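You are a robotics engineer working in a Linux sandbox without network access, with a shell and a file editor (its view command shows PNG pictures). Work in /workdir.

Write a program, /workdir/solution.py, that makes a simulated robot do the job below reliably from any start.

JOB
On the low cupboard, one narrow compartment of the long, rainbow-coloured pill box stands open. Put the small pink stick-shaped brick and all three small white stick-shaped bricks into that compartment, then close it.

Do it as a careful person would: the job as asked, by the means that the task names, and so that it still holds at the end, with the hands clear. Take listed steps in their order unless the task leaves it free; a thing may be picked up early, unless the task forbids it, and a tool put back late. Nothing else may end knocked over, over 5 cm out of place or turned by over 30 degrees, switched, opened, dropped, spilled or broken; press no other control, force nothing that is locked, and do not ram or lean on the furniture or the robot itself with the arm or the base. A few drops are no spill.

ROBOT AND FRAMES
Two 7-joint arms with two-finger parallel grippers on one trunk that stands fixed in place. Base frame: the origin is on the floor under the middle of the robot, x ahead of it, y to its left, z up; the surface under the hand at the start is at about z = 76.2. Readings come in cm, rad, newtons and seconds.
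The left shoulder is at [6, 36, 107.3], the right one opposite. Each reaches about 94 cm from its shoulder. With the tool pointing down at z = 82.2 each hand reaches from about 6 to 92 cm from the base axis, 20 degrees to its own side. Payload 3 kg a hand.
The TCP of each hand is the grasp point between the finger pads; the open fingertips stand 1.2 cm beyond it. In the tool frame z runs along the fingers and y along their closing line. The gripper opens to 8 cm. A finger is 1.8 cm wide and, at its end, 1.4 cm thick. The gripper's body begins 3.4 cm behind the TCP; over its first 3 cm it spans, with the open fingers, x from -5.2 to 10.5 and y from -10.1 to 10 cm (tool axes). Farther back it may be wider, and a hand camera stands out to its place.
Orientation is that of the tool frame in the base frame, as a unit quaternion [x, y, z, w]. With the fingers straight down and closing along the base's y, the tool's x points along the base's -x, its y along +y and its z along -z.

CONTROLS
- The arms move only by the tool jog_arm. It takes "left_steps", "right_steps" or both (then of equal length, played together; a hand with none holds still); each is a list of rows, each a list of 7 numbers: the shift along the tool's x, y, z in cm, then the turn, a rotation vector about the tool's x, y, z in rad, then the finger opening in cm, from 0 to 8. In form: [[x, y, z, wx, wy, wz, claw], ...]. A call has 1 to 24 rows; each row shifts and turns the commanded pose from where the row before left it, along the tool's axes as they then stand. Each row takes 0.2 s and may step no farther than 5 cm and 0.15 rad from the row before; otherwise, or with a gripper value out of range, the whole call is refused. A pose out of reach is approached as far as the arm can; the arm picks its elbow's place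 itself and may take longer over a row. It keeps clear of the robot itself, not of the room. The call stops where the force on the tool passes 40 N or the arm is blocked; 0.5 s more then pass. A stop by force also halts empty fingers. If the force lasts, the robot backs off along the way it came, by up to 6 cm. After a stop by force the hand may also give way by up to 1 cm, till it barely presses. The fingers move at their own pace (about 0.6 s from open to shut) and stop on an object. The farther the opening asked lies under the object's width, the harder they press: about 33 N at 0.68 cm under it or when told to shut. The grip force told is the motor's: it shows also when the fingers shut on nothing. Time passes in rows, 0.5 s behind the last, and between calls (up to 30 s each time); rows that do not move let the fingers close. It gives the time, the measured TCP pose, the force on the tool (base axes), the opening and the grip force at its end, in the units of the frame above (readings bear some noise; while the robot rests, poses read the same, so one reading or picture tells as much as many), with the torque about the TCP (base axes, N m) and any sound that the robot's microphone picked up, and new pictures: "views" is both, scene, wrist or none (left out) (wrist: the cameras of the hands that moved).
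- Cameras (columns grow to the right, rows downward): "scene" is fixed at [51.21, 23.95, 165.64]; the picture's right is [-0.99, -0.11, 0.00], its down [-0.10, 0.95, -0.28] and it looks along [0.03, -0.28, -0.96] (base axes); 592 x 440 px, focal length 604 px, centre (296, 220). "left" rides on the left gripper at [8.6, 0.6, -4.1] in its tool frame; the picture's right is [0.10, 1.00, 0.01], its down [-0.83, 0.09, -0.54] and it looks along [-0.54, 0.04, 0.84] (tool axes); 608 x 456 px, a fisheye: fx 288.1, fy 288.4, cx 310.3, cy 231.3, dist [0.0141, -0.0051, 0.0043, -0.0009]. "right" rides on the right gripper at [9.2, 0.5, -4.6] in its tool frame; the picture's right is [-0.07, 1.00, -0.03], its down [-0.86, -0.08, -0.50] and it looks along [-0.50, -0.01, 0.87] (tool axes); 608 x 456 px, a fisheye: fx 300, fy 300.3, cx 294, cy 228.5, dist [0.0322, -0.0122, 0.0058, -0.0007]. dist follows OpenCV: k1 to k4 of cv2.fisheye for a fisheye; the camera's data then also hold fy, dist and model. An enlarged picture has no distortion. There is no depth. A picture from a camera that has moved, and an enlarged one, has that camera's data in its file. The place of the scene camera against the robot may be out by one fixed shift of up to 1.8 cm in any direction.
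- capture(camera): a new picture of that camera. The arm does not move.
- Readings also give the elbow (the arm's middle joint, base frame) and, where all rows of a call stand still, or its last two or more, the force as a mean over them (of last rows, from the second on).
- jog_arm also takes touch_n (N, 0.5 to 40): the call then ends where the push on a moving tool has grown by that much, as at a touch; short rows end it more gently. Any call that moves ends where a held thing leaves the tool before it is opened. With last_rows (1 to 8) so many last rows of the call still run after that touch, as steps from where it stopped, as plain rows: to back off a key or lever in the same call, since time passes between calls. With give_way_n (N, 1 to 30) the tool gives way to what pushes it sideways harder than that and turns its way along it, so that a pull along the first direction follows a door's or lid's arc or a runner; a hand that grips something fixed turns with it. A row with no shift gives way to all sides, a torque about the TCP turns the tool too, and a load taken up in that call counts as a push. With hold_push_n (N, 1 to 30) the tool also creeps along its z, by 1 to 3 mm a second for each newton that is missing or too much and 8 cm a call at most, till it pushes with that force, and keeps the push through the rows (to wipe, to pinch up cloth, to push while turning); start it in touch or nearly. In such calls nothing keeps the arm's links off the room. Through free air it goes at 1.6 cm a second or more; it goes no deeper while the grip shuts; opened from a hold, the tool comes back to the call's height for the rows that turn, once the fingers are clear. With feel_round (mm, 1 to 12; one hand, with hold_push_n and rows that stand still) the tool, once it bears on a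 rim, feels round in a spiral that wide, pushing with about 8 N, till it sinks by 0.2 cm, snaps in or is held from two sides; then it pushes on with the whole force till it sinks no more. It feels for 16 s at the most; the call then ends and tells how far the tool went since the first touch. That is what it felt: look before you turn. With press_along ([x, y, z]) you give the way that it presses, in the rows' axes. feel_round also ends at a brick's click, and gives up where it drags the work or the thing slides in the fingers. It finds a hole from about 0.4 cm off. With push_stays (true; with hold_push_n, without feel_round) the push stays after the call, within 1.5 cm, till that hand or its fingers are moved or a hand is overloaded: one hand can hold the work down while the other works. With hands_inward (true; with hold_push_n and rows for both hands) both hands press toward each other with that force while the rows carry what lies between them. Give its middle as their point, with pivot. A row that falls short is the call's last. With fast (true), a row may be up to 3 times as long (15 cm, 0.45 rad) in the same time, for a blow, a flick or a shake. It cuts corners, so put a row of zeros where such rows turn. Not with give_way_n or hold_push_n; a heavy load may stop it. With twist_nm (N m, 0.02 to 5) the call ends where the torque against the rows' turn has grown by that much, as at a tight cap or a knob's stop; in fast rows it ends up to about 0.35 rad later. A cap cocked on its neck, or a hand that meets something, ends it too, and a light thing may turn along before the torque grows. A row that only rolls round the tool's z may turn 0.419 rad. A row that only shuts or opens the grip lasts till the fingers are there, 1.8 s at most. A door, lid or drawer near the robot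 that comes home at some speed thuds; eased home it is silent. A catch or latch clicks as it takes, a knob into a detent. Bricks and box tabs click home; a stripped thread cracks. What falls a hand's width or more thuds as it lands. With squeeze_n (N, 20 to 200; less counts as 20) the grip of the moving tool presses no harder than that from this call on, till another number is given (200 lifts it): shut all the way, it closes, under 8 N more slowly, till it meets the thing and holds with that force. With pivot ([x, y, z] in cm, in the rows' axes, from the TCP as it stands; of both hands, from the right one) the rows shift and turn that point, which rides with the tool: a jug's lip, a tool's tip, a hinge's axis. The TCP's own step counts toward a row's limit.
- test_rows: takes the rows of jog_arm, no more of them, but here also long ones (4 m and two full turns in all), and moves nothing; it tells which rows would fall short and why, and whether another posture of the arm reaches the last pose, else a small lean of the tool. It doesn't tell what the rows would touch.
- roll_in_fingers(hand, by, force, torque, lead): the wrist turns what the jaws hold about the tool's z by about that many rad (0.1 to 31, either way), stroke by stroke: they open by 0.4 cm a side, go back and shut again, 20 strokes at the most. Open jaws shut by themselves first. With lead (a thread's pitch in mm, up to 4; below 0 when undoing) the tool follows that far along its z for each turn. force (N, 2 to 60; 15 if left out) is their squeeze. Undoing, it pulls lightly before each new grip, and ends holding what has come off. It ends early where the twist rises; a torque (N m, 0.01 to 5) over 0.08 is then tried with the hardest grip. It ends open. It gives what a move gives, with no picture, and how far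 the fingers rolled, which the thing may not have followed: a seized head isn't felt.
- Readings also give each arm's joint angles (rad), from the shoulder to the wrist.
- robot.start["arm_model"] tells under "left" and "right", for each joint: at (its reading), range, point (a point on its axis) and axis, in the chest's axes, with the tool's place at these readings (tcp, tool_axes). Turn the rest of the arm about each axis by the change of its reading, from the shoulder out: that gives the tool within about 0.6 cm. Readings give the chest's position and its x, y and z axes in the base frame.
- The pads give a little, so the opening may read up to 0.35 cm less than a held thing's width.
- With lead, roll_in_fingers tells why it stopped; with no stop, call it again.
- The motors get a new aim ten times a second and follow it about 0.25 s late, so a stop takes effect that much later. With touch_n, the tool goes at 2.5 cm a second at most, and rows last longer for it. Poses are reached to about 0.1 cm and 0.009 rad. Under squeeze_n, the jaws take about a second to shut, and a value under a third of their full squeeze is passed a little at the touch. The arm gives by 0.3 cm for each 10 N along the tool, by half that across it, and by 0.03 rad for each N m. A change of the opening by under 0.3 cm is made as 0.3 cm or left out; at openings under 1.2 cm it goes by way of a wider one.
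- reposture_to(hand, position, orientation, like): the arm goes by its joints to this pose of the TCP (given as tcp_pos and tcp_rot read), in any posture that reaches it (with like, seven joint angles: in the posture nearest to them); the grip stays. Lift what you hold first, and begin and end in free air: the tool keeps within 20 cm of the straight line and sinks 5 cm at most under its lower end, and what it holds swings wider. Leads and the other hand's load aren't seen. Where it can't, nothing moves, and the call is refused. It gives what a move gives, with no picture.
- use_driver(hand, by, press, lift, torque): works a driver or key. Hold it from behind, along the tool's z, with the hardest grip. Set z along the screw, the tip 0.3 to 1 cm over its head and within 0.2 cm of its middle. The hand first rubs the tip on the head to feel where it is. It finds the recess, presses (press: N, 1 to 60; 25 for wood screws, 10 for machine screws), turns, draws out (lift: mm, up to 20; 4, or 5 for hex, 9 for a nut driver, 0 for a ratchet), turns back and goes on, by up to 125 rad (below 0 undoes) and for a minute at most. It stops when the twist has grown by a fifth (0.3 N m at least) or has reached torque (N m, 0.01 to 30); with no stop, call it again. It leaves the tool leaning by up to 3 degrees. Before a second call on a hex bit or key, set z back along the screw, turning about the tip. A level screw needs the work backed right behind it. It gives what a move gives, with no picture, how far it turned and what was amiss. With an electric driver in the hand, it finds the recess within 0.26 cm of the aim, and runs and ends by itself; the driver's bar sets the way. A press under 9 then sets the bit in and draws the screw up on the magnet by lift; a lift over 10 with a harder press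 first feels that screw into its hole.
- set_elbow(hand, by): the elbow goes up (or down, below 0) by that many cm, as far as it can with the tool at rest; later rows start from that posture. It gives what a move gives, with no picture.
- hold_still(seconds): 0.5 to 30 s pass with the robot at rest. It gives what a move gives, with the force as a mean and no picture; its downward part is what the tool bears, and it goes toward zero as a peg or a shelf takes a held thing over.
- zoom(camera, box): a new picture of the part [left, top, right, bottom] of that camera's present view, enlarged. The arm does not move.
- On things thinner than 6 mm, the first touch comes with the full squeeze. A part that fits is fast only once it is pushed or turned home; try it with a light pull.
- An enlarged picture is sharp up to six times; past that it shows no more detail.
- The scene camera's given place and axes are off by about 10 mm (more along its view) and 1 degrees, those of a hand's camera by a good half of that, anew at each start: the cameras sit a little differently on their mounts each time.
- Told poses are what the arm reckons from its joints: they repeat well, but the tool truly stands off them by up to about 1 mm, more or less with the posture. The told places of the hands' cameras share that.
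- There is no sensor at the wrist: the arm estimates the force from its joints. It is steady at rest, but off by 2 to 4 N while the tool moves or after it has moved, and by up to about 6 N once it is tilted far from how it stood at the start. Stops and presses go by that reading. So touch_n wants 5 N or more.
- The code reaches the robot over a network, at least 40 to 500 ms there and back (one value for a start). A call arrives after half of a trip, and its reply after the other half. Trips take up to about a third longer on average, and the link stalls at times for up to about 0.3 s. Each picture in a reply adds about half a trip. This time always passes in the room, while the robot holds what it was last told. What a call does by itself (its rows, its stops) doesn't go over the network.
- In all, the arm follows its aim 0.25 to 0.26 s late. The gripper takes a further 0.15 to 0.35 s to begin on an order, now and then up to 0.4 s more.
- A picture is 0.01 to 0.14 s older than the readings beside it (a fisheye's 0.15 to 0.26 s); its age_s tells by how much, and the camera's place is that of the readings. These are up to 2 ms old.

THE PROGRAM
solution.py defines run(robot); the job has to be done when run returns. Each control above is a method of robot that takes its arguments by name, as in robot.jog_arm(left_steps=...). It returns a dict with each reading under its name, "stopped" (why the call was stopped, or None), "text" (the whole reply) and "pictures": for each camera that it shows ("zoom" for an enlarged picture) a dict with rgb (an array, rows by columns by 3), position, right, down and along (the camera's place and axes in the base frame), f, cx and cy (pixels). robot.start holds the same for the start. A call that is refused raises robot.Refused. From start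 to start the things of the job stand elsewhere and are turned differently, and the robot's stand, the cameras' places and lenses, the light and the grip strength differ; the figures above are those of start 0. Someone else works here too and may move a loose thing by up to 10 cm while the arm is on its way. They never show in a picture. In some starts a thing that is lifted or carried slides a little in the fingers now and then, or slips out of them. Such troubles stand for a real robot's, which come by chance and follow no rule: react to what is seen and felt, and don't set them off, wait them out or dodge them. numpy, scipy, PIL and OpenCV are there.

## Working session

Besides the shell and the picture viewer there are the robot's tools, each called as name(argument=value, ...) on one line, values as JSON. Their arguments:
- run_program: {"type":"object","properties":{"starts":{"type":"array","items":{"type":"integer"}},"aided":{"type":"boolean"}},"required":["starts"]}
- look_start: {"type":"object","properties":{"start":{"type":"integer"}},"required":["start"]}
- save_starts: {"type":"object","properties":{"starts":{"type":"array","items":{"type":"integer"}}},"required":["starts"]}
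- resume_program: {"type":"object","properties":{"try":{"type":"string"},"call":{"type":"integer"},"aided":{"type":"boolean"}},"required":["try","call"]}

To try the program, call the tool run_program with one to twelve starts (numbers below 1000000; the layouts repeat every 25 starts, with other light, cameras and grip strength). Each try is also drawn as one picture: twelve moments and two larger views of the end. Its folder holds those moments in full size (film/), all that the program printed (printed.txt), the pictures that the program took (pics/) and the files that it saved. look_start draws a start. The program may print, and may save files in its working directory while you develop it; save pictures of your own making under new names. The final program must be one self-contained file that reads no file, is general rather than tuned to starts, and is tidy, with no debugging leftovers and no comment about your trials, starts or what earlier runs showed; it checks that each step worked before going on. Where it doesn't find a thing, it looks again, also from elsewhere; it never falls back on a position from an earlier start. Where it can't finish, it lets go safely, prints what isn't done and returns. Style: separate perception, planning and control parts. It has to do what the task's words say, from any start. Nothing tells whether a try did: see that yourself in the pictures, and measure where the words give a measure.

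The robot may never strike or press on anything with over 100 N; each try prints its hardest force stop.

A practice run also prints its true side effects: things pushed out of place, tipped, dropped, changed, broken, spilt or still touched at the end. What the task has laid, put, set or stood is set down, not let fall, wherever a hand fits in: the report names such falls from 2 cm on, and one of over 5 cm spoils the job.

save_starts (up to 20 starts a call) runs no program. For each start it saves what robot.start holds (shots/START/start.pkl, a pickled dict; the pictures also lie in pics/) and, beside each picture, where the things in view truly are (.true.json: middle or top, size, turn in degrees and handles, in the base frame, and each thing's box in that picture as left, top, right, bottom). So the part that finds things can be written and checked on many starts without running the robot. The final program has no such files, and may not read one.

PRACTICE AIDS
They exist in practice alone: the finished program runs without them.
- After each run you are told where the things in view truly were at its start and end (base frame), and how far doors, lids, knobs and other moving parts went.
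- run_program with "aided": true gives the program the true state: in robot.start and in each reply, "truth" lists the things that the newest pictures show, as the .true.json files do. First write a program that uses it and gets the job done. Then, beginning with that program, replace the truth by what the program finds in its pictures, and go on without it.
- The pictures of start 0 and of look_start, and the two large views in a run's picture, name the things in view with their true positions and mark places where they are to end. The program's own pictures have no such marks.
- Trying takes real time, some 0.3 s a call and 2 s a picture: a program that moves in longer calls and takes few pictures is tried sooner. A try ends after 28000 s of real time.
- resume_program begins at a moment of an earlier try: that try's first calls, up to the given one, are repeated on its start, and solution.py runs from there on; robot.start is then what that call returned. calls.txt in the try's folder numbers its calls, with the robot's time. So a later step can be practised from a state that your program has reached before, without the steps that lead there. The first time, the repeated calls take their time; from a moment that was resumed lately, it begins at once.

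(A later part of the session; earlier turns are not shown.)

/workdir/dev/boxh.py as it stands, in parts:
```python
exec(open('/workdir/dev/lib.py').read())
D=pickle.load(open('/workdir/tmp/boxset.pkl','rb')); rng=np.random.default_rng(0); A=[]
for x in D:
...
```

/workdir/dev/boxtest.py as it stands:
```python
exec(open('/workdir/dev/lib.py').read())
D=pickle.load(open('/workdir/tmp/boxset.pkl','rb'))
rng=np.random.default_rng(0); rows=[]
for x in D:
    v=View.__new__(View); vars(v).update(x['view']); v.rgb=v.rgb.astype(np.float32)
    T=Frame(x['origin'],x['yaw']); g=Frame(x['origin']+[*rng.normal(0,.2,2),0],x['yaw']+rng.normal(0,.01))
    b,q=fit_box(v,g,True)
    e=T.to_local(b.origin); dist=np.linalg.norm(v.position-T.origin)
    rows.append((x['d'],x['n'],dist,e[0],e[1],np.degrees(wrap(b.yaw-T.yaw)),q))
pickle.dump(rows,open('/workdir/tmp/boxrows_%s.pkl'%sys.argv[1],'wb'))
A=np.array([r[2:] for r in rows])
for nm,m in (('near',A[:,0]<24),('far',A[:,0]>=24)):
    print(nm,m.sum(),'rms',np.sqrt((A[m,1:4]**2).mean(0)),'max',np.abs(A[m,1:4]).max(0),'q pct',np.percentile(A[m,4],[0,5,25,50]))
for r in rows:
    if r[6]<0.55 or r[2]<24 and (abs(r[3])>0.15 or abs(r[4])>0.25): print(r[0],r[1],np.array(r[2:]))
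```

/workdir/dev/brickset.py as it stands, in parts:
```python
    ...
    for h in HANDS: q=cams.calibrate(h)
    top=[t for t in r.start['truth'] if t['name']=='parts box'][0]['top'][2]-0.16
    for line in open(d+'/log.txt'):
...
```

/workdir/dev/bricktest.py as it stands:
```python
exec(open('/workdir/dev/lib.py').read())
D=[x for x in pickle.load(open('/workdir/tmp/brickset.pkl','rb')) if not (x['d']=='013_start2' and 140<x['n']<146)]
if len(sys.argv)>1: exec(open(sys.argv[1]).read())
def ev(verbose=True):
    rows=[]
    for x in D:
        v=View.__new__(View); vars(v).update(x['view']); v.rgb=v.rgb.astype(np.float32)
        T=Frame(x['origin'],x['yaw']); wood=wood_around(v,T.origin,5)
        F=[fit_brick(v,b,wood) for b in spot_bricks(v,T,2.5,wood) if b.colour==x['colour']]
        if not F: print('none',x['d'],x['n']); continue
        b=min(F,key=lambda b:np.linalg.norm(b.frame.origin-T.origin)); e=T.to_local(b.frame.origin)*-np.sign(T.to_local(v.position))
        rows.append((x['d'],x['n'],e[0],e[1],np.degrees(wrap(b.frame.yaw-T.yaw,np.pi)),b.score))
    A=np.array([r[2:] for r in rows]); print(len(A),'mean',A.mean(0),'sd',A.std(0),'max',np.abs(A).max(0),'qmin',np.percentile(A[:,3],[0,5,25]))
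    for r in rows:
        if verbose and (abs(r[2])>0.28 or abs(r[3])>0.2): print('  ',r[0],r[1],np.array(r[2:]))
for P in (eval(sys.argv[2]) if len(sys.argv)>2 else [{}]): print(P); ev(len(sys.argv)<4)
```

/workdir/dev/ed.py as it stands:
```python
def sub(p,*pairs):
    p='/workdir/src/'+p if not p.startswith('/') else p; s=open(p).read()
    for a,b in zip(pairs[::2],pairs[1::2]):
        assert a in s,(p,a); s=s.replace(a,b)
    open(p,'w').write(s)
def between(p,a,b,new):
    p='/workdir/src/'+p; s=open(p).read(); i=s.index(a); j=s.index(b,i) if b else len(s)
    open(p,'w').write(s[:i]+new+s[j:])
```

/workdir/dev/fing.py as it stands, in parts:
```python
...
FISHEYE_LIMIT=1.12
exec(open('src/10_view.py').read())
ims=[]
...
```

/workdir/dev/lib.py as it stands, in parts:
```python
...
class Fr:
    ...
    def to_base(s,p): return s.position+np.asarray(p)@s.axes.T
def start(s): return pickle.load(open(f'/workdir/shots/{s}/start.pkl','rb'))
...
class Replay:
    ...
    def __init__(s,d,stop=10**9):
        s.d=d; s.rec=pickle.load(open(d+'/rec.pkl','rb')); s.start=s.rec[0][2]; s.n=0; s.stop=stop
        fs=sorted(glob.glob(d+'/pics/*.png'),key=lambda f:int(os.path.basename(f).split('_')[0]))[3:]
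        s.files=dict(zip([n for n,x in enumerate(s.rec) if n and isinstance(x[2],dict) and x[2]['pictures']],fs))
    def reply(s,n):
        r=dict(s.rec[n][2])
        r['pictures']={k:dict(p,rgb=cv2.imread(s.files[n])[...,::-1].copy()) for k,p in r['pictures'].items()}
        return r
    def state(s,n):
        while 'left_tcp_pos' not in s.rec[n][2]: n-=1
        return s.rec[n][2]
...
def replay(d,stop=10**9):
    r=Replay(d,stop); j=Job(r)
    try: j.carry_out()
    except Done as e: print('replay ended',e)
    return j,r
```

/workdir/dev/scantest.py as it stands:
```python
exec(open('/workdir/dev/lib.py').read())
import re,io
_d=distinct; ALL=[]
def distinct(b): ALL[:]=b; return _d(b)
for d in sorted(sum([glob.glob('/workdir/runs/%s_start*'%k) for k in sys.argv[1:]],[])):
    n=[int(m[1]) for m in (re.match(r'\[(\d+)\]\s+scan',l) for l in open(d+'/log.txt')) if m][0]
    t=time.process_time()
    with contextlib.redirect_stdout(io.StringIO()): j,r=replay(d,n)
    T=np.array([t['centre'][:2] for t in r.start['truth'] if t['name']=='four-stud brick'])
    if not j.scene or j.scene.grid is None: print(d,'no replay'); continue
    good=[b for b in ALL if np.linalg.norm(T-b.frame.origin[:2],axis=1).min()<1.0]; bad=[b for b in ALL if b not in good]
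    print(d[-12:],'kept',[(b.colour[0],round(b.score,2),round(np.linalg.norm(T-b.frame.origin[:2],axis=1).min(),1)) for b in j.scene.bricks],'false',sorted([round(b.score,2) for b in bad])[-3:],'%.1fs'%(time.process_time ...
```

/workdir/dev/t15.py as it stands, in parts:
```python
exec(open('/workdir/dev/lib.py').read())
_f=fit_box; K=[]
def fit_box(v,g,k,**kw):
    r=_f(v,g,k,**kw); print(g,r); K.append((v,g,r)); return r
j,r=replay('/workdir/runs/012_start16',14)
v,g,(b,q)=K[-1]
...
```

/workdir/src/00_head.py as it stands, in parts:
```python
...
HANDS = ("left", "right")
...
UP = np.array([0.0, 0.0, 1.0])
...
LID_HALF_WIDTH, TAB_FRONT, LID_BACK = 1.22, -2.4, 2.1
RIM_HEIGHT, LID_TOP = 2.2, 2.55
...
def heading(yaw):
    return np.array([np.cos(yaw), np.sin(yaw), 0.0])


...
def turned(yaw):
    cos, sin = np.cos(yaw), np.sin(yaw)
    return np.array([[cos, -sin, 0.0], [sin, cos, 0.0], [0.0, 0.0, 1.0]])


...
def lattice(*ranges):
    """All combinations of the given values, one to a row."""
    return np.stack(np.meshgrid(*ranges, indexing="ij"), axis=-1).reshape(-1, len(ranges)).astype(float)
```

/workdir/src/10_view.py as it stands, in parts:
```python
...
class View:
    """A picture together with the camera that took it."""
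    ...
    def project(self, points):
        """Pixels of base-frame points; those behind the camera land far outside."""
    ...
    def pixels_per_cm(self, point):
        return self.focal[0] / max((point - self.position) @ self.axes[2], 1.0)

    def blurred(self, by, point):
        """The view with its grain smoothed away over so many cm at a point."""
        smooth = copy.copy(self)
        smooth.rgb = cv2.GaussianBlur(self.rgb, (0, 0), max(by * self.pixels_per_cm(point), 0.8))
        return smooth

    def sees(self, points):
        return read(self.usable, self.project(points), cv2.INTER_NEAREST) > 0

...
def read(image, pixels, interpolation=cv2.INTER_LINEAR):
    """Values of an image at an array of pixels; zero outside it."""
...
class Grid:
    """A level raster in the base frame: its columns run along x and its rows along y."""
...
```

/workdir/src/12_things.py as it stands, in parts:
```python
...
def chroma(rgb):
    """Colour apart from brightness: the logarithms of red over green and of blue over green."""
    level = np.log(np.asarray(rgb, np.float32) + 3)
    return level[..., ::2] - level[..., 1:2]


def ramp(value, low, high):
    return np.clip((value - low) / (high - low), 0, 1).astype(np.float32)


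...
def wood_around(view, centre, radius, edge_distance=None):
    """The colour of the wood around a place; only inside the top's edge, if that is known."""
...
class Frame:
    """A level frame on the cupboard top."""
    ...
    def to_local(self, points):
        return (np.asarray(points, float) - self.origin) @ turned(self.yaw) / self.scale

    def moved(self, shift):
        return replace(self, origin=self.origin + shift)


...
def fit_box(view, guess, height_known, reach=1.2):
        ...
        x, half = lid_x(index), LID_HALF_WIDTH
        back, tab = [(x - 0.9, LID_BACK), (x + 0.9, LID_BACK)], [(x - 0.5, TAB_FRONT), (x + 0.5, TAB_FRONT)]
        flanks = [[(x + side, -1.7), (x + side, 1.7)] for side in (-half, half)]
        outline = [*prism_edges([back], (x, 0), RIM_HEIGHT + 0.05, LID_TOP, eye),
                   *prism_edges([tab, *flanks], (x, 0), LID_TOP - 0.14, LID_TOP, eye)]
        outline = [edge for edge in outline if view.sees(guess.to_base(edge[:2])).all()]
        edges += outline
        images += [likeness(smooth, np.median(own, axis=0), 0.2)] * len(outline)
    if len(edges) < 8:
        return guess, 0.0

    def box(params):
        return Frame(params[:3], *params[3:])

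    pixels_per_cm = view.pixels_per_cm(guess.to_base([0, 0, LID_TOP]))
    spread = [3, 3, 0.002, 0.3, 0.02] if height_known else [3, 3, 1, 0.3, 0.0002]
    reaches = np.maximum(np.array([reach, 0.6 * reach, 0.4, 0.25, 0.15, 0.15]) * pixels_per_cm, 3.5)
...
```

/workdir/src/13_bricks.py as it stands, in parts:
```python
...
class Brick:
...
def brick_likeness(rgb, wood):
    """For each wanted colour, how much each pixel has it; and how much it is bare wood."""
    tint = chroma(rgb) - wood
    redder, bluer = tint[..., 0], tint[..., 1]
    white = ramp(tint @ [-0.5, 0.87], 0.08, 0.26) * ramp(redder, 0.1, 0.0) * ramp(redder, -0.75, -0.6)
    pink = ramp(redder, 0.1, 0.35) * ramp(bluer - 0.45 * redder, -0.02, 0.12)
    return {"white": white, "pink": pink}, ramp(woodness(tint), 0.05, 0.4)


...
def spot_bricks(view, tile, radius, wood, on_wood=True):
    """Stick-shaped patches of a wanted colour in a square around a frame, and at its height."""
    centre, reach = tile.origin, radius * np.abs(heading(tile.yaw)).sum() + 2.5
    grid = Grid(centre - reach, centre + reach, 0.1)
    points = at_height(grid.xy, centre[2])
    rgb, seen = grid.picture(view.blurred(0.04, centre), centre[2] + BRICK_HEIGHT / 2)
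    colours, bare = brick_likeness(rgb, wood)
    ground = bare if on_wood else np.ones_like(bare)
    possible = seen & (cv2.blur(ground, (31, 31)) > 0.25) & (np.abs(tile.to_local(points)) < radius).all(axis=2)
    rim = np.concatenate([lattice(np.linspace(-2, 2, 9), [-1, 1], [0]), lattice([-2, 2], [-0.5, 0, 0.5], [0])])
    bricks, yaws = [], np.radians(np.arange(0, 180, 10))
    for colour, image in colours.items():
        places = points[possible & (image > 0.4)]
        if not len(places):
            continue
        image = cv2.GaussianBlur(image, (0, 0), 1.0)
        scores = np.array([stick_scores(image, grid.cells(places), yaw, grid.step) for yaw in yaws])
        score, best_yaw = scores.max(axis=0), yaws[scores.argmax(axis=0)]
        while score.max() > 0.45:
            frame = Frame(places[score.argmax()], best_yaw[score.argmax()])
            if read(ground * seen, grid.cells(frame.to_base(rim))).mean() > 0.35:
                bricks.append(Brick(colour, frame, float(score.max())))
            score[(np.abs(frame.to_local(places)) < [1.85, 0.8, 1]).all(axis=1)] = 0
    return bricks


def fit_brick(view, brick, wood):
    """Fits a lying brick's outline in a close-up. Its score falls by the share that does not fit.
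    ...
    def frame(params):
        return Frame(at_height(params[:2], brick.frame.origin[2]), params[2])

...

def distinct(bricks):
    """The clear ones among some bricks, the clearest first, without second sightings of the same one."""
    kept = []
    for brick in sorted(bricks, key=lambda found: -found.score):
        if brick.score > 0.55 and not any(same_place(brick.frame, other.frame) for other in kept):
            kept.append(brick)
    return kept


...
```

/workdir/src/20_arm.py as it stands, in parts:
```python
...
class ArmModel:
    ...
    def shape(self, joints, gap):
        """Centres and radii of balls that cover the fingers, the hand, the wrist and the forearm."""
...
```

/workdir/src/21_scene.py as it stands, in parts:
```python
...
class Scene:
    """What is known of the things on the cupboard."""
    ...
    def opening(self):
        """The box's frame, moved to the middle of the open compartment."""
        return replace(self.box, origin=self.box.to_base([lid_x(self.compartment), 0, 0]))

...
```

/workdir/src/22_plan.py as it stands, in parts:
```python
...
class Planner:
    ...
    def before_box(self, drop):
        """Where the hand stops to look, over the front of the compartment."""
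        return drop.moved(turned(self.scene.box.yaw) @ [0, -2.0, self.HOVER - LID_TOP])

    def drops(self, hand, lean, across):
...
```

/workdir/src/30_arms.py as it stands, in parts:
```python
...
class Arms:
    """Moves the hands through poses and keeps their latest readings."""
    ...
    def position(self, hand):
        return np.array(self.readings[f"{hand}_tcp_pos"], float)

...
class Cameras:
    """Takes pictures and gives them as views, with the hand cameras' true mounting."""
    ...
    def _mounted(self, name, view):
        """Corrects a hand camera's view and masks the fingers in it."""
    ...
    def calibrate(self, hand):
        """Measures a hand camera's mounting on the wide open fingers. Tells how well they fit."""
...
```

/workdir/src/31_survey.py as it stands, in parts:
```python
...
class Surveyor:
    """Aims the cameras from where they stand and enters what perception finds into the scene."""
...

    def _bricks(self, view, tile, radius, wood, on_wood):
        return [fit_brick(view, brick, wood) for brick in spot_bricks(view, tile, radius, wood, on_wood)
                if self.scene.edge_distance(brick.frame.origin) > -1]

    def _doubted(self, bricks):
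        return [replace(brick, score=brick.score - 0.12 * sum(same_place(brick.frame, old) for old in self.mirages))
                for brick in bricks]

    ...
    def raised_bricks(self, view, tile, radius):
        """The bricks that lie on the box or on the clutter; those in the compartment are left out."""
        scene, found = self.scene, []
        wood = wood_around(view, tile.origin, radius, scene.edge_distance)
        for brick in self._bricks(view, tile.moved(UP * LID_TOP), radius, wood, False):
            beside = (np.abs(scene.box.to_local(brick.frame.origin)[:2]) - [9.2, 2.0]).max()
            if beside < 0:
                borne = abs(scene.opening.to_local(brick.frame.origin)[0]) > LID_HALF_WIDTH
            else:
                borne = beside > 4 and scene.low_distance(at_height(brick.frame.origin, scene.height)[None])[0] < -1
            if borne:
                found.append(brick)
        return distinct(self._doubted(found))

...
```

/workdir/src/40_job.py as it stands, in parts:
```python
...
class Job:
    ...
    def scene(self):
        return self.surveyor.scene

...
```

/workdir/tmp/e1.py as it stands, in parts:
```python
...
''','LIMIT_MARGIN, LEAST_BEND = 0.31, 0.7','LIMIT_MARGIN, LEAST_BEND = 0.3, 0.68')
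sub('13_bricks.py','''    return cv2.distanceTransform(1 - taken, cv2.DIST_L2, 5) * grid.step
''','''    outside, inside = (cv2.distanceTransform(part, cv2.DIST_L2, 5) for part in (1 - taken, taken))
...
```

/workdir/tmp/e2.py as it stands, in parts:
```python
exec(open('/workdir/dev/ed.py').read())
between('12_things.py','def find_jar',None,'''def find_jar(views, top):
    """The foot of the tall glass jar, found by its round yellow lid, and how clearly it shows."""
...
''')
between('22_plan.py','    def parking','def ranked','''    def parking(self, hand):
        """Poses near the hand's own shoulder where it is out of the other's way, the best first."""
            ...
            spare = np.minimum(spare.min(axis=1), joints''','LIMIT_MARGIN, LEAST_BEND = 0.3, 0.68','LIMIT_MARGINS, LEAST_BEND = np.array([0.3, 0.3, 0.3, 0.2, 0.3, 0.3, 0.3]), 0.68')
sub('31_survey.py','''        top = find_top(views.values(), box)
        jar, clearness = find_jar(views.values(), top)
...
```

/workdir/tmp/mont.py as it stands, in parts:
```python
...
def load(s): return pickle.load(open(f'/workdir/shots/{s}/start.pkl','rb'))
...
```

View /workdir/tmp/a.png

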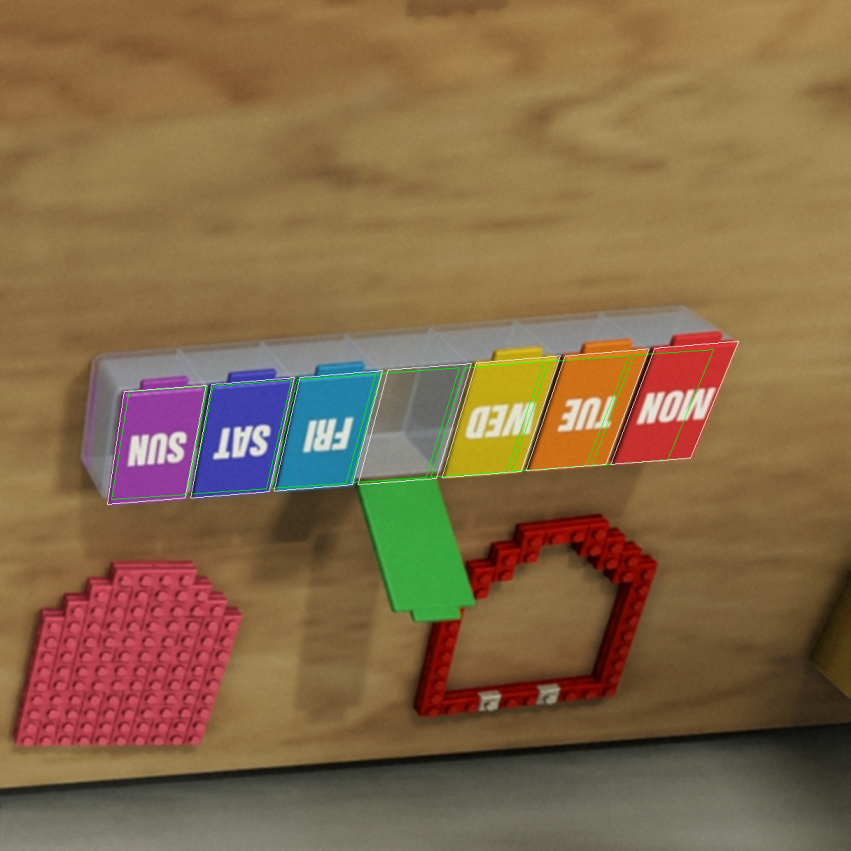

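```bash
cd /workdir && python - <<'E'
exec(open('/workdir/dev/lib.py').read())
_c=Cameras.close_up
def c(s,name,p):
    v=_c(s,name,p); print(s.robot.n,name,s.robot.rec[s.robot.n][1]['camera'],end='; '); return v
Cameras.close_up=c
j,r=replay('/workdir/runs/012_start16',14); print(j.cameras.corrections)
E
cat > dev/raisedtest.py <<'E'
exec(open('/workdir/dev/lib.py').read())
def scene_for(T):
    s=Scene(Frame(T.origin,0.0),T,3); s.grid=Grid(T.origin-52,T.origin+52,0.2); s.room=np.full(s.grid.xy.shape[:2],9,np.float32); return s
S=Surveyor(None)
for d,ns in (('013_start11',(255,257,284)),('013_start2',(188,190)),('013_start13',(202,))):
    r=Replay('/workdir/runs/'+d); arms=Arms(r); cams=Cameras(r,arms)
    for h in HANDS: cams.calibrate(h)
    t=[t for t in r.start['truth'] if t['name']=='parts box'][0]; T=Frame(np.array(t['top'])-[0,0,.16],np.radians(t['yaw']))
    for n in ns:
        arms.readings=r.state(n); v=cams._mounted(r.rec[n][1]['camera'],View(r.reply(n)['pictures']['zoom'])); S.scene=scene_for(T)
        print(d,n,[(b.colour,b.frame.origin,round(np.degrees(b.frame.yaw)),round(b.score,2)) for b in S.raised_bricks(v,T,10)])
if len(sys.argv)>1:
  D=pickle.load(open('/workdir/tmp/boxset.pkl','rb')); k=0
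  for x in D[int(sys.argv[1])::2]:
    v=View.__new__(View); vars(v).update(x['view']); v.rgb=v.rgb.astype(np.float32)
    if v.position[2]-x['origin'][2]<11: continue
    T=Frame(x['origin'],x['yaw']); T=fit_box(v,T,True)[0]; S.scene=scene_for(T); k+=1
    for b in S.raised_bricks(v,T,10): print('FALSE',x['d'],x['n'],round(np.linalg.norm(v.position-T.origin)),b.colour,T.to_local(b.frame.origin),round(np.degrees(b.frame.yaw-T.yaw)),round(b.score,2))
  print(k,'views')
E
python dev/raisedtest.py
```

```text
1 left left; 2 left left; 3 right right; 4 right right; 5 left left; 14 left right; replay ended at 15 zoom
{'left': array([ 0.19, -0.32,  0.53, -0.  ,  0.  , -0.  ]), 'right': array([-0.11, -1.03,  1.06,  0.  , -0.01, -0.01])}
013_start11 255 []
013_start11 257 []
013_start11 284 []
013_start2 188 []
013_start2 190 []
013_start13 202 [('pink', array([ 47.51, -53.6 ,  79.49]), -3, np.float64(1.0))]
```

```bash
cd /workdir && python - <<'E'
exec(open('dev/ed.py').read())
sub('10_view.py','''    def sees(self, points):''','''    def without_lettering(self, point):
        """The view with bright strokes wiped out that are as thin as print at a point."""
        plain, size = copy.copy(self), 2 * int(0.17 * self.pixels_per_cm(point)) + 1
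        plain.rgb = cv2.morphologyEx(self.rgb, cv2.MORPH_OPEN, np.ones((size, size), np.uint8))
        return plain

    def sees(self, points):''')
sub('31_survey.py','''    def _bricks(self, view, tile, radius, wood, on_wood):
''','''    def _bricks(self, view, tile, radius, wood, on_wood):
        view = view if on_wood else view.without_lettering(tile.origin)
''')
E
OMP_NUM_THREADS=1 python dev/raisedtest.py 0 > tmp/o2.txt & OMP_NUM_THREADS=1 python dev/raisedtest.py 1 | tail -n +7; wait; cat tmp/o2.txt
```

```text
FALSE 008_start19 35 40 pink [7.85 1.73 2.56] -181 0.56
113 views
013_start11 255 []
013_start11 257 []
013_start11 284 []
013_start2 188 []
013_start2 190 []
013_start13 202 [('pink', array([ 47.52, -53.61,  79.49]), -3, np.float64(0.97))]
FALSE 008_start19 12 40 pink [7.82 1.73 2.56] -181 0.57
FALSE 008_start19 197 41 pink [7.84 1.73 2.56] -181 0.56
FALSE 011_start19 116 40 pink [7.85 1.74 2.56] -181 0.56
116 views
```

```bash
cd /workdir && cat > dev/t16.py <<'E'
exec(open('/workdir/dev/lib.py').read())
rows=[]
for d,ns in (('013_start11',(255,284)),('013_start2',(188,)),('013_start13',(202,))):
    r=Replay('/workdir/runs/'+d); arms=Arms(r); cams=Cameras(r,arms)
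    for h in HANDS: cams.calibrate(h)
    t=[t for t in r.start['truth'] if t['name']=='parts box'][0]; T=Frame(np.array(t['top'])-[0,0,.16],np.radians(t['yaw']))
    for n in ns:
        arms.readings=r.state(n); v=cams._mounted(r.rec[n][1]['camera'],View(r.reply(n)['pictures']['zoom']))
        wood=wood_around(v,T.origin,10); w=v.without_lettering(T.origin)
        xs,ys=np.arange(-10,10,.04),np.arange(-3.6,3.2,.04); P=v.project(T.to_base(lattice(xs,ys,[2.85]))).reshape(len(xs),len(ys),2).transpose(1,0,2)
        a,b=read(v.rgb,P),read(w.blurred(0.04,T.origin).rgb,P); L=brick_likeness(b,wood)[0]
        rows.append(np.hstack([a,b,np.dstack([L['pink'],L['white'],L['white']])*255]))
        print(wood,[(x.colour,T.to_local(x.frame.origin),round(x.score,2),round(fit_brick(w,x,wood).score,2)) for x in spot_bricks(w,T.moved(UP*LID_TOP),10,wood,False)])
cv2.imwrite('/workdir/tmp/a.png',np.vstack(rows)[...,::-1].astype(np.uint8))
E
python dev/t16.py
```

```text
[ 0.2  -0.31] [('white', array([-0.1 , -2.13,  2.55]), 0.77, np.float64(0.32)), ('white', array([-0.  ,  1.45,  2.55]), 0.72, np.float64(0.44)), ('white', array([5.33, 1.84, 2.55]), 0.69, np.float64(0.4)), ('white', array([ 4.87, -1.91,  2.55]), 0.68, np.float64(0.26)), ('white', array([ 1.01, -0.73,  2.55]), 0.66, np.float64(0.27)), ('white', array([ 3.65, -0.94,  2.55]), 0.65, np.float64(0.27)), ('white', array([-0.6 ,  0.61,  2.55]), 0.64, np.float64(0.34)), ('white', array([-7.91,  0.19,  2.55]), 0.64, np.float64(0.35)), ('white', array([6.12, 1.1 , 2.55]), 0.51, np.float64(0.25)), ('white', array([-0.75, -1.44,  2.55]), 0.48, np.float64(0.28)), ('white', array([4.32, 0.93, 2.55]), 0.47, np.float64(0.17)), ('pink', array([7.88, 1.59, 2.55]), 0.88, np.float64(0.39)), ('pink', array([ 7.53, -1.44,  2.55]), 0.75, np.float64(0.33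)), ('pink', array([7.38, 4.78, 2.55]), 0.7, np.float64(0.36)), ('pink', array([ 8.56, -1.29,  2.55]), 0.68, np.float64(0.28)), ('pink', array([4.94, 7.17, 2.55]), 0.62, np.float64(0.17)), ('pink', array([9.32, 5.35, 2.55]), 0.53, np.float64(0.21)), ('pink', array([6.95, 0.5 , 2.55]), 0.52, np.float64(0.27)), ('pink', array([ 7.95, -0.69,  2.55]), 0.49, np.float64(0.2))]
[ 0.17 -0.28] [('white', array([7.03, 3.18, 2.55]), 0.84, np.float64(0.34)), ('white', array([-1.97,  3.07,  2.55]), 0.84, np.float64(0.25)), ('white', array([-6.67,  2.97,  2.55]), 0.71, np.float64(0.22)), ('white', array([2.02, 3.27, 2.55]), 0.71, np.float64(0.23)), ('white', array([-4.2 ,  3.13,  2.55]), 0.71, np.float64(0.19)), ('white', array([ 0.9 , -0.01,  2.55]), 0.7, np.float64(0.33)), ('white', array([ 3.17, -0.39,  2.55]), 0.69, np.float64(0.44)), ('white', array([ 4.89, -1.46,  2.55]), 0.67, np.float64(0.35)), ('white', array([-0.89,  0.04,  2.55]), 0.67, np.float64(0.34)), ('white', array([0.05, 3.23, 2.55]), 0.63, np.float64(0.32)), ('white', array([ 5.58, -0.59,  2.55]), 0.56, np.float64(0.24)), ('white', array([3.72, 3.18, 2.55]), 0.55, np.float64(0.14)), ('white', array([-0.04,  1.54,  2.55]), 0.51, np.float64(0.35)), ('pink', array([7.48, 1.73, 2.55]), 0.83, np.float64(0.42)), ('pink', array([ 7.49, -1.13,  2.55]), 0.79, np.float64(0.33)), ('pink', array([6.29, 7.36, 2.55]), 0.78, np.float64(0.32)), ('pink', array([5.35, 8.91, 2.55]), 0.77, np.float64(0.29)), ('pink', array([6.7 , 1.04, 2.55]), 0.7, np.float64(0.38)), ('pink', array([-7.34, -1.75,  2.55]), 0.5, np.float64(0.19))]
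[ 0.29 -0.34] [('white', array([-7.66, -0.03,  2.55]), 0.74, np.float64(0.28)), ('white', array([ 4.85, -1.95,  2.55]), 0.7, np.float64(0.41)), ('white', array([0.14, 1.45, 2.55]), 0.7, np.float64(0.33)), ('white', array([-0.73, -1.23,  2.55]), 0.69, np.float64(0.28)), ('white', array([0.83, 0.51, 2.55]), 0.69, np.float64(0.35)), ('white', array([ 3.56, -0.96,  2.55]), 0.68, np.float64(0.2)), ('white', array([-2.93,  4.4 ,  2.55]), 0.62, np.float64(0.29)), ('white', array([ 5.89, -1.16,  2.55]), 0.55, np.float64(0.17)), ('white', array([-5.05, -0.01,  2.55]), 0.49, np.float64(0.09)), ('white', array([5.28, 1.2 , 2.55]), 0.48, np.float64(0.19)), ('pink', array([ 7.84, -1.69,  2.55]), 0.78, np.float64(0.12)), ('pink', array([ 7.09, -1.15,  2.55]), 0.64, np.float64(0.27)), ('pink', array([7.82, 0.82, 2.55]), 0.64, np.float64(0.18)), ('pink', array([-7.52, -1.63,  2.55]), 0.54, np.float64(0.19)), ('pink', array([-7.57,  1.18,  2.55]), 0.52, np.float64(0.16)), ('pink', array([-6.88, -0.97,  2.55]), 0.51, np.float64(0.26))]
[ 0.27 -0.3 ] [('white', array([-0.38, -2.36,  2.55]), 0.75, np.float64(0.33)), ('white', array([ 5.94, -2.54,  2.55]), 0.74, np.float64(0.3)), ('white', array([5.19, 1.64, 2.55]), 0.72, np.float64(0.36)), ('white', array([0.2 , 1.16, 2.55]), 0.72, np.float64(0.46)), ('white', array([-6.67, -2.68,  2.55]), 0.64, np.float64(0.38)), ('white', array([-0.76,  0.13,  2.55]), 0.6, np.float64(0.3)), ('white', array([ 0.84, -0.01,  2.55]), 0.54, np.float64(0.26)), ('white', array([5.92, 0.86, 2.55]), 0.51, np.float64(0.25)), ('white', array([ 3.53, -2.52,  2.55]), 0.5, np.float64(0.16)), ('white', array([ 6.  , -1.43,  2.55]), 0.47, np.float64(0.21)), ('pink', array([ 3.96, -0.5 ,  2.55]), 0.97, np.float64(0.97)), ('pink', array([7.7 , 1.23, 2.55]), 0.88, np.float64(0.36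)), ('pink', array([ 7.71, -1.67,  2.55]), 0.76, np.float64(0.3)), ('pink', array([-9.46,  5.63,  2.55]), 0.69, np.float64(0.36)), ('pink', array([-6.71,  7.23,  2.55]), 0.6, np.float64(0.18)), ('pink', array([ 6.75, -0.01,  2.55]), 0.47, np.float64(0.23))]
```

View /workdir/tmp/a.png

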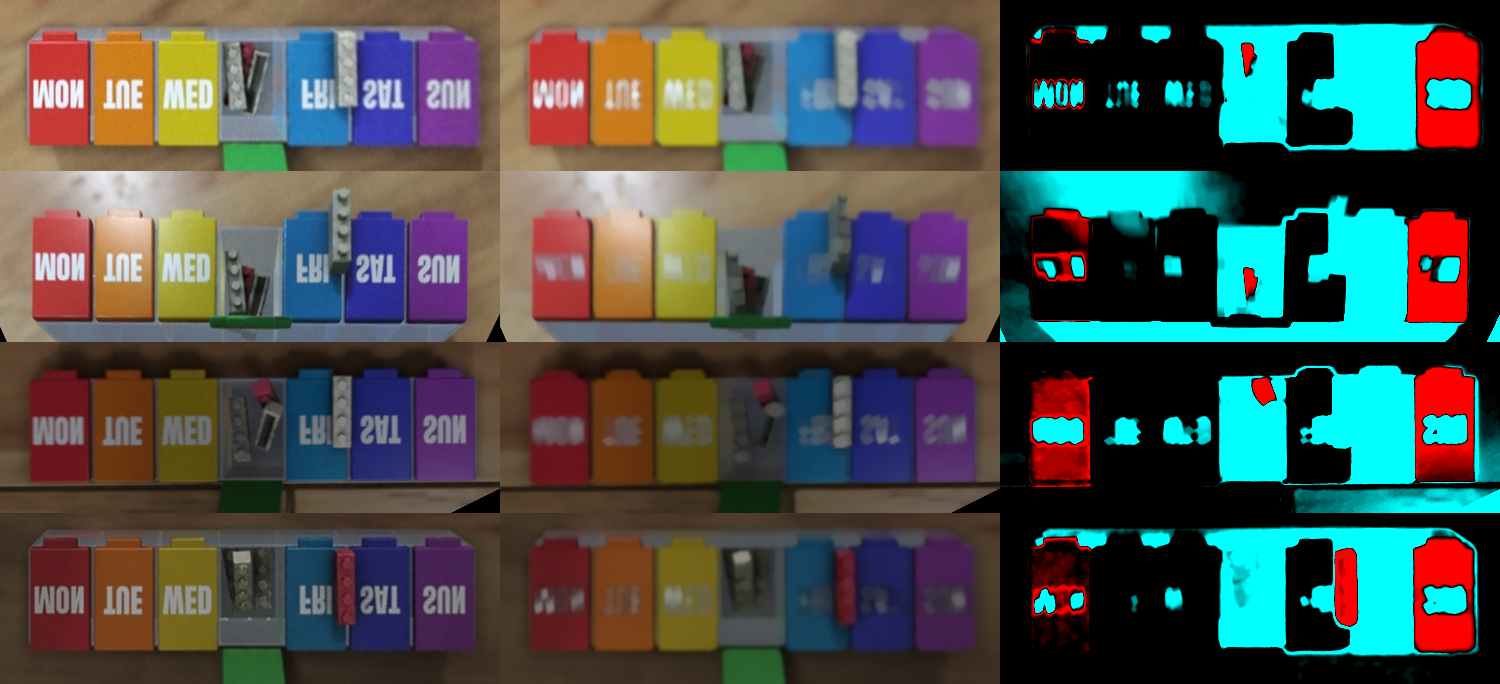

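```bash
cd /workdir && python - <<'E'
exec(open('dev/ed.py').read())
between('10_view.py','    def without_lettering','    def sees(','')
sub('31_survey.py','''        view = view if on_wood else view.without_lettering(tile.origin)
''','')
between('13_bricks.py','    tint = chroma(rgb) - wood\n','    return {"white"','''    colour = chroma(rgb)
    tint = colour - wood
    redder, bluer = tint[..., 0], tint[..., 1]
    not_indigo, not_purple = ramp(colour[..., 1], 0.55, 0.35), ramp(colour @ [1, -1], 0.05, 0.25)
    white = ramp(tint @ [-0.5, 0.87], 0.08, 0.26) * ramp(redder, 0.1, 0.0) * ramp(redder, -0.75, -0.6) * not_indigo
    pink = ramp(redder, 0.1, 0.35) * ramp(bluer - 0.45 * redder, -0.02, 0.12) * not_purple
''')
sub('/workdir/dev/t16.py','w=v.without_lettering(T.origin)','w=v','print(wood,[','print(wood,sorted([','for x in spot_bricks(w,T.moved(UP*LID_TOP),10,wood,False)])','for x in spot_bricks(w,T.moved(UP*LID_TOP),10,wood,False)],key=lambda a:-a[-1])[:3])')
E
python dev/t16.py; python - <<'E'
exec(open('/workdir/dev/lib.py').read())
D=pickle.load(open('/workdir/tmp/brickset.pkl','rb')); C={'white':[],'pink':[]}
for x in D:
    v=View.__new__(View); vars(v).update(x['view']); T=Frame(x['origin'],x['yaw'])
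    C[x['colour']].append(np.median(chroma(read(v.rgb,v.project(T.to_base(lattice(np.linspace(-.9,.9,9),[-.1,0,.1],[.45]))))),axis=0))
for k,c in C.items(): c=np.array(c); c=np.c_[c,c@[1,-1]]; print(k,c.min(0),np.median(c,0),c.max(0))
E
```

```text
[ 0.2  -0.31] [('white', array([ 3.6 , -1.07,  2.55]), 0.86, np.float64(0.54)), ('white', array([-7.87,  0.1 ,  2.55]), 0.73, np.float64(0.5)), ('white', array([0.05, 1.58, 2.55]), 0.7, np.float64(0.45))]
[ 0.17 -0.28] [('white', array([ 3.5 , -1.33,  2.55]), 0.88, np.float64(0.71)), ('white', array([ 0.03, -0.75,  2.55]), 0.7, np.float64(0.45)), ('white', array([4.66, 0.2 , 2.55]), 0.69, np.float64(0.38))]
[ 0.29 -0.34] [('white', array([ 3.47, -1.07,  2.55]), 0.88, np.float64(0.55)), ('white', array([7.99, 0.03, 2.55]), 0.66, np.float64(0.44)), ('white', array([0.05, 1.34, 2.55]), 0.7, np.float64(0.34))]
[ 0.27 -0.3 ] [('pink', array([ 3.77, -0.71,  2.55]), 1.0, np.float64(1.0)), ('white', array([0.2 , 1.16, 2.55]), 0.71, np.float64(0.46)), ('white', array([ 7.75, -0.17,  2.55]), 0.64, np.float64(0.43))]
white [-0.13 -0.34 -0.07] [ 0.02 -0.13  0.15] [ 0.12 -0.04  0.46]
pink [ 0.65 -0.21  0.51] [0.91 0.17 0.7 ] [1.05 0.45 1.22]
```

```bash
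cd /workdir && python - <<'E'
exec(open('dev/ed.py').read())
sub('13_bricks.py','def distinct(bricks):','def distinct(bricks, least_score=0.55):','brick.score > 0.55 and','brick.score > least_score and',
 'ramp(colour[..., 1], 0.55, 0.35), ramp(colour @ [1, -1], 0.05, 0.25)','ramp(colour[..., 1], 0.4, 0.2), ramp(colour @ [1, -1], 0.05, 0.25)')
sub('31_survey.py','''            beside = (np.abs(scene.box.to_local(brick.frame.origin)[:2]) - [9.2, 2.0]).max()
            if beside < 0:
                borne = abs(scene.opening.to_local(brick.frame.origin)[0]) > LID_HALF_WIDTH
''','''            beside = (np.abs(scene.box.to_local(brick.frame.origin)[:2]) - [9.2, 2.0]).max()
            if beside < 0:
                across, along, _ = np.abs(scene.opening.to_local(brick.frame.origin))
                lettering = along < 0.4 and abs(np.sin(brick.frame.yaw - scene.box.yaw)) < 0.3
                borne = across > LID_HALF_WIDTH and not lettering
''','''                found.append(brick)
        return distinct(self._doubted(found))''','''                found.append(brick)
        return distinct(self._doubted(found), 0.5)''')
E
OMP_NUM_THREADS=1 python dev/raisedtest.py 0 > tmp/o2.txt & OMP_NUM_THREADS=1 python dev/raisedtest.py 1 | tail -n +7; wait; cat tmp/o2.txt
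cat > dev/boxfalse.py <<'E'
exec(open('/workdir/dev/lib.py').read())
D=pickle.load(open('/workdir/tmp/boxset.pkl','rb')); rng=np.random.default_rng(1); A=[]
for x in D:
    v=View.__new__(View); vars(v).update(x['view']); v.rgb=v.rgb.astype(np.float32)
    if np.linalg.norm(v.position-x['origin'])>24: continue
    for k in range(8):
        g=Frame(x['origin']+rng.uniform(0.7,4)*heading(rng.uniform(0,7)),x['yaw']+rng.normal(0,.1)*rng.integers(2)); b,q=fit_box(v,g,True)
        if np.linalg.norm(b.origin-x['origin'])>0.6 and np.linalg.norm(b.origin-g.origin)<1: A.append(q)
print(len(A),np.sort(A)[-12:])
E
python dev/boxfalse.py
```

```text
FALSE 012_start4 118 54 pink [-1.33 -0.6   2.53] -87 0.59
FALSE 012_start6 87 78 white [-8.43  0.65  2.56] 3 0.51
113 views
013_start11 255 [('white', array([74.58, -8.25, 79.19]), 63, np.float64(0.57))]
013_start11 257 [('white', array([74.45, -8.09, 79.19]), 63, np.float64(0.72))]
013_start11 284 [('white', array([74.36, -8.18, 79.19]), 64, np.float64(0.74))]
013_start2 188 [('white', array([50.12,  5.78, 78.49]), -5, np.float64(0.57))]
013_start2 190 [('white', array([50.15,  5.78, 78.49]), -6, np.float64(0.6))]
013_start13 202 [('pink', array([ 47.5 , -53.58,  79.49]), -3, np.float64(1.0))]
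FALSE 012_start0 147 48 pink [-1.28 -0.26  2.55] -268 0.55
116 views
648 [0.9  0.92 0.99 0.99 0.99 1.   1.   1.   1.   1.   1.   1.  ]
```

```bash
cd /workdir && python - <<'E'
exec(open('dev/ed.py').read())
sub('31_survey.py','across > LID_HALF_WIDTH and','across > LID_HALF_WIDTH + 0.2 and')
sub('/workdir/dev/boxfalse.py',"A.append(q)","A.append((q,*Frame(x['origin'],x['yaw']).to_local(b.origin)[:2]))","print(len(A),np.sort(A)[-12:])","A=np.array(sorted(A)); m=(abs(abs(A[:,1])-2.6)<.5); print(len(A),m.sum(),A[m][-25:,0],A[~m][-10:])")
E
python dev/boxfalse.py
```

```text
648 167 [0.   0.   0.   0.25 0.34 0.76 0.78 0.8  0.8  0.83 0.84 0.86 0.88 0.9  0.92 0.99 0.99 0.99 1.   1.   1.   1.   1.   1.   1.  ] [[ 0.26  0.19  1.19]
 [ 0.27  0.36  2.09]
 [ 0.31  0.    3.32]
 [ 0.33  0.03  3.45]
 [ 0.35 -0.05  3.39]
 [ 0.36 -0.16  3.56]
 [ 0.37  0.13  3.07]
 [ 0.4   0.12  2.91]
 [ 0.41  0.12  2.93]
 [ 0.45 -0.13  4.1 ]]
```

```bash
cd /workdir && python - <<'E'
exec(open('dev/ed.py').read())
sub('12_things.py','if len(edges) < 8:','if len(edges) < 10:')
sub('22_plan.py','''        """Where the hand stops to look, over the front of the compartment."""
        return drop.moved(turned(self.scene.box.yaw) @ [0, -2.0, self.HOVER - LID_TOP])
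''','''        """Where the hand stops to look: over the front of the compartment, its camera not too low."""
        upright = replace(drop, lean=max(drop.lean, -0.13))
        return upright.moved(turned(self.scene.box.yaw) @ [0, -2.0, self.HOVER - LID_TOP])
''')
E
python dev/boxfalse.py | head -1; OMP_NUM_THREADS=1 python dev/boxtest.py c | head -2;  OMP_NUM_THREADS=1 python dev/bricktest.py | head -2; grep -n "no hand can get" -B22 runs/012_start10/log.txt | head -26 | grep -v "route None" | cut -c1-250; cat dev/kin.py | head -70
```

```text
692 165 [0.   0.   0.   0.   0.   0.   0.   0.   0.   0.   0.   0.   0.   0.   0.   0.   0.   0.   0.   0.   0.   0.25 0.34 0.8  0.92] [[ 0.25 -0.22  1.55]
near 115 rms [0.06 0.1  0.4 ] max [0.2  0.42 0.85] q pct [0.59 0.73 0.84 0.89]
far 204 rms [0.16 0.16 0.35] max [0.36 0.46 0.95] q pct [0.72 0.81 0.89 0.92]
{}
134 mean [ 0.11  0.02 -0.2   0.96] sd [0.11 0.08 0.49 0.07] max [0.39 0.24 1.74 1.  ] qmin [0.66 0.8  0.96]
109-[68]        jog l 24 [55.96, 7.67, 80.69] F [0.6, -0.1, 1.4] gap 0.57 t 127.0 stopped in row 16 (left hand): the force on the tool changed by as much as was asked; the commanded pose now lies on the row's line, as far along as the tool got 
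110-[68]     settle 0.05 (0.0s)
111-[69]       jog l 1 [55.96, 7.66, 80.79] F [0.7, -0.4, 0.2] gap 0.57 t 127.9  
112-[70]       jog l 1 [55.96, 7.66, 80.79] F [0.7, -0.4, 0.2] gap 1.29 t 129.4  
113-[71]       jog l 1 [55.98, 7.7, 81.72] F [1.5, -0.2, -0.1] gap 1.29 t 130.2  
114-[72]       jog l 2 [57.63, 6.57, 81.78] F [0.8, 0.1, -1.1] gap 1.29 t 131.3  
115-[72]    unwind left [-0.2   0.7   0.73  2.   -0.72  0.71 -2.72] (0.0s)
116-[72]   > stow []
117-[72]    > take []
118-[72]     > aim []
119-[72]      > hover [[pink([ 67.98 -26.15  76.9 ] 140 q0.99 err[-0.02 -0.15] -0)]]
120-[72]       grips [G(right P([ 67.93 -26.1   78.31] 140 14) gap1.6 skew=0 direct=True), G(right P([ 67.93 -26.1   78.31] 320 -14) gap1.6 skew=0 direct=True)]15 (0.4s)
121-[72]       route [P([ 57.73   6.56 121.9 ] -32 0), P([ 24.01  57.46 121.9 ] 230 0), P([ 24.01  57.46 121.9 ] 230 0)] (0.1s)
122-[73]         jog l 24 [51.09, 16.28, 121.82] F [0.2, -1.1, -0.6] gap 1.29 t 137.2  
123-[74]         jog l 24 [34.03, 42.21, 121.9] F [0.0, 0.0, -1.1] gap 1.29 t 142.7  
124-[75]         jog l 14 [23.85, 57.34, 121.87] F [1.2, -0.3, -1.4] gap 1.29 t 146.1  
125-[78]       unwind left [-0.39 -0.93 -0.29  2.43 -0.23  1.62  0.29] (0.1s)
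131:[78]       ! hover no hand can get at a brick
132:[78]      ! aim no hand can get at a brick
133:[78]     ! take no hand can get at a brick
134:[78]    ! stow no hand can get at a brick
# kinematic dry run of the job's planning: kin.py seed0 seed1 [layouts]
exec(open('/workdir/dev/lib.py').read())
import io,contextlib,traceback
SC=pickle.load(open('/workdir/tmp/scenes.pkl','rb'))
def make(s,seed):
    d=SC[s]; top=Frame(**d['top']); sc=Scene(top,Frame(**d['box']),3,d['jar']); sc.grid=Grid(d['low'],d['low']+104,0.2); sc.room=d['room']
    sc.bricks=[Brick(c,Frame(**f)) for c,f in d['bricks']]
    if seed:
        rng=np.random.default_rng(seed*100+s)
        for i,b in enumerate(sc.bricks):
            while 1:
                f=Frame(b.frame.origin+heading(rng.uniform(0,7))*rng.uniform(3,10),rng.uniform(0,3.14)); p=f.to_base(lattice([-1.4,0,1.4],[-.35,.35],[0.1]))
                if sc.low_distance(p,b).min()>1.0 and sc.edge_distance(p).min()>2 and sc.tall_distance(p).min()>3: break
            sc.bricks[i]=Brick(b.colour,f)
    return sc
class KArms(Arms):
    def _play(s,hand,poses,**o):
        q,spare=s.models[hand].follow(s.joints(hand),np.array([[p.values for p in poses]]))
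        c=Planner(s,replace(s.job.scene,lid_angle=0.0) if o.get('touch_n') and s.claw[hand]==0 and not s.job.grip else s.job.scene)
        cl=c.scene.clearance(*s.models[hand].shape(q[0],s.gap(hand)),True); s.least=min(s.least,cl.min())
        r=s.readings=dict(s.readings); r[hand+'_joint angles']=q[0,-1]; r[hand+'_tcp_pos']=poses[-1].position; r[hand+'_tcp_rot']=Rotation.from_matrix(poses[-1].axes).as_quat(); r['stopped']=None
        if s.claw[hand]>0: r[hand+'_finger_gap']=s.claw[hand]
        elif 'squeeze_n' in o: r[hand+'_finger_gap']=s.job.width if poses[-1].position[2]<s.job.scene.height+2.5 else 0
        if s.job.grip: s.high=max(s.high,max(p.position[2] for p in poses)-s.job.scene.height-1.2); s.out=min(s.out,min(s.job.scene.edge_distance(p.position) for p in poses))
        s.aim[hand],s.aim_axes[hand]=poses[-1],poses[-1].axes
        return spare.min()>-0.12
    def touch_down(s,hand,depth,force=6): return s.job.expect
class KPilot(Pilot):
    def settle(p,hand,pose,*a,**k):
        p.arms.job.expect=pose.position[2]-tip_depth(pose.lean); r=Pilot.settle(p,hand,pose,*a,**k); p.arms._play(hand,[pose]); return r
class KJob(Job):
    MOST_ROUNDS=6
    def __init__(j,s,seed):
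        def rep(hand,like,**k):
            j.log.append('u'); return dict(j.arms.readings,**{hand+'_joint angles':like})
        j.log=[]; robot=type('R',(),{'start':start(s),'Refused':KeyError,'reposture_to':rep}); Job.__init__(j,robot); j.arms=a=KArms(robot); a.job=j; a.least=a.out=9; a.high=0; a.over=0
        S=j.surveyor; S.scene=make(s,seed); j.pilot=KPilot(a,S)
        j.cameras.calibrate=lambda h:1; j.cameras.wide=j.cameras.outlook=j.cameras.close_up=lambda *a:None
        S.overview=lambda *a:None; S.refit_box=lambda *a:1; S.refit_brick=lambda v,b:b; S.scan=lambda *a,**k:None; S.raised_bricks=S.inspect=lambda *a:[]
        for h in HANDS: a.shift(h,[-4,0,7])
    def aim(j):
        g,v=Job.aim(j); j.width=0.58 if abs(g.skew)<0.6 else 2.7
        j.log.append(f"{g.hand[0]}{np.degrees(g.pose.lean):.0f}/{np.degrees(g.skew):.0f}{'' if g.direct else 'R'}"); return g,v
if __name__=='__main__' and len(sys.argv)>2:
  lid_cover=lambda *a:1
  for seed in range(int(sys.argv[1]),int(sys.argv[2])):
    for s in map(int,sys.argv[3:]) if sys.argv[3:] else sorted(SC):
        t=time.time(); j=KJob(s,seed); o=io.StringIO()
        try:
            with contextlib.redirect_stdout(o): j.carry_out()
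        except Exception: o.write(traceback.format_exc()[-300:])
        L=o.getvalue().replace('Looking again:','').split('\n')
        print(seed,s,'OK ' if j.shut and len(j.stowed)==4 else 'BAD',' '.join(j.log),f'cl{j.arms.least:.1f} hi{j.arms.high:.0f} ed{j.arms.out:.0f} {time.time()-t:.0f}s',len(L)-1 or '',*dict.fromkeys(L),flush=True)
```

```bash
cd /workdir && python - <<'E'
exec(open('dev/ed.py').read())
sub('13_bricks.py','''    for colour, image in colours.items():
''','''    for colour, image in colours.items():
        image = cv2.morphologyEx(image, cv2.MORPH_CLOSE, np.ones((5, 5)))   # an upturned brick is hollow
''')
E
OMP_NUM_THREADS=1 python dev/scantest.py 012 | sed 's/np.float64//g;s/[()]//g' > tmp/o2.txt & OMP_NUM_THREADS=1 python dev/scantest.py 011 013 | sed 's/np.float64//g;s/[()]//g'; wait; cat tmp/o2.txt; python dev/raisedtest.py;  OMP_NUM_THREADS=1 python dev/bricktest.py | head -2
```

```text
s/011_start0 kept ['p', 1.0, 0.1, 'w', 1.0, 0.0, 'w', 0.99, 0.2, 'w', 0.99, 0.1] false [0.33, 0.33, 0.47] 7.0s
s/011_start1 kept ['w', 1.0, 0.1, 'p', 1.0, 0.2, 'w', 1.0, 0.5, 'w', 0.92, 0.3] false [0.33, 0.35, 0.47] 6.5s
/011_start17 kept ['w', 1.0, 0.3, 'w', 1.0, 0.3, 'w', 1.0, 0.2, 'p', 1.0, 0.2] false [0.33, 0.45, 0.52] 6.5s
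/workdir/runs/011_start19 no replay
s/011_start8 kept ['p', 1.0, 0.3, 'w', 0.99, 0.2, 'w', 0.99, 0.4, 'w', 0.96, 0.2] false [0.48, 0.51, 0.59] 7.6s
/workdir/runs/011_start9 no replay
/013_start11 kept ['w', 1.0, 0.1, 'p', 1.0, 0.2, 'w', 1.0, 0.0, 'w', 1.0, 0.0] false [0.33, 0.41, 0.48] 7.0s
/013_start13 kept ['p', 0.99, 0.1, 'w', 0.98, 0.0, 'w', 0.93, 0.2, 'w', 0.92, 0.1] false [0.33, 0.33, 0.48] 7.2s
s/013_start2 kept ['w', 1.0, 0.1, 'p', 1.0, 0.2, 'w', 0.99, 0.1, 'w', 0.99, 0.1] false [0.33, 0.33, 0.48] 7.0s
s/012_start0 kept ['p', 1.0, 0.1, 'w', 1.0, 0.0, 'w', 0.99, 0.1, 'w', 0.99, 0.1] false [0.32, 0.33, 0.46] 6.8s
/012_start10 kept ['w', 1.0, 0.2, 'w', 1.0, 0.3, 'p', 0.97, 0.1, 'w', 0.84, 0.2] false [0.33, 0.33, 0.47] 7.3s
/012_start12 kept ['p', 1.0, 0.5, 'w', 1.0, 0.3, 'w', 0.96, 0.4, 'w', 0.95, 0.3] false [0.33, 0.33, 0.46] 6.5s
/012_start15 kept ['w', 1.0, 0.2, 'w', 1.0, 0.1, 'p', 1.0, 0.2, 'w', 0.96, 0.4] false [0.32, 0.34, 0.47] 7.2s
/012_start16 kept ['w', 1.0, 0.8, 'p', 1.0, 0.7, 'w', 1.0, 0.5, 'w', 0.95, 1.1, 'w', 0.93, 0.7] false [0.51, 0.54, 0.95] 9.0s
/012_start18 kept ['p', 1.0, 0.1, 'w', 1.0, 0.0, 'w', 1.0, 0.1, 'w', 0.97, 0.1] false [0.32, 0.33, 0.52] 7.1s
s/012_start3 kept ['p', 1.0, 0.1, 'w', 1.0, 0.2, 'w', 1.0, 0.1, 'w', 0.88, 0.1] false [0.33, 0.38, 0.45] 7.1s
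s/012_start4 kept ['w', 1.0, 0.1, 'w', 1.0, 0.4, 'w', 1.0, 0.3, 'p', 0.99, 0.0] false [0.34, 0.37, 0.39] 7.4s
/workdir/runs/012_start6 no replay
013_start11 255 []
013_start11 257 [('white', array([74.45, -8.08, 79.19]), 63, np.float64(0.57))]
013_start11 284 [('white', array([74.36, -8.18, 79.19]), 64, np.float64(0.68))]
013_start2 188 []
013_start2 190 []
013_start13 202 [('pink', array([ 47.5 , -53.58,  79.49]), -3, np.float64(1.0))]
{}
134 mean [ 0.11  0.02 -0.19  0.97] sd [0.11 0.08 0.49 0.05] max [0.39 0.24 1.74 1.  ] qmin [0.7  0.85 0.96]
```

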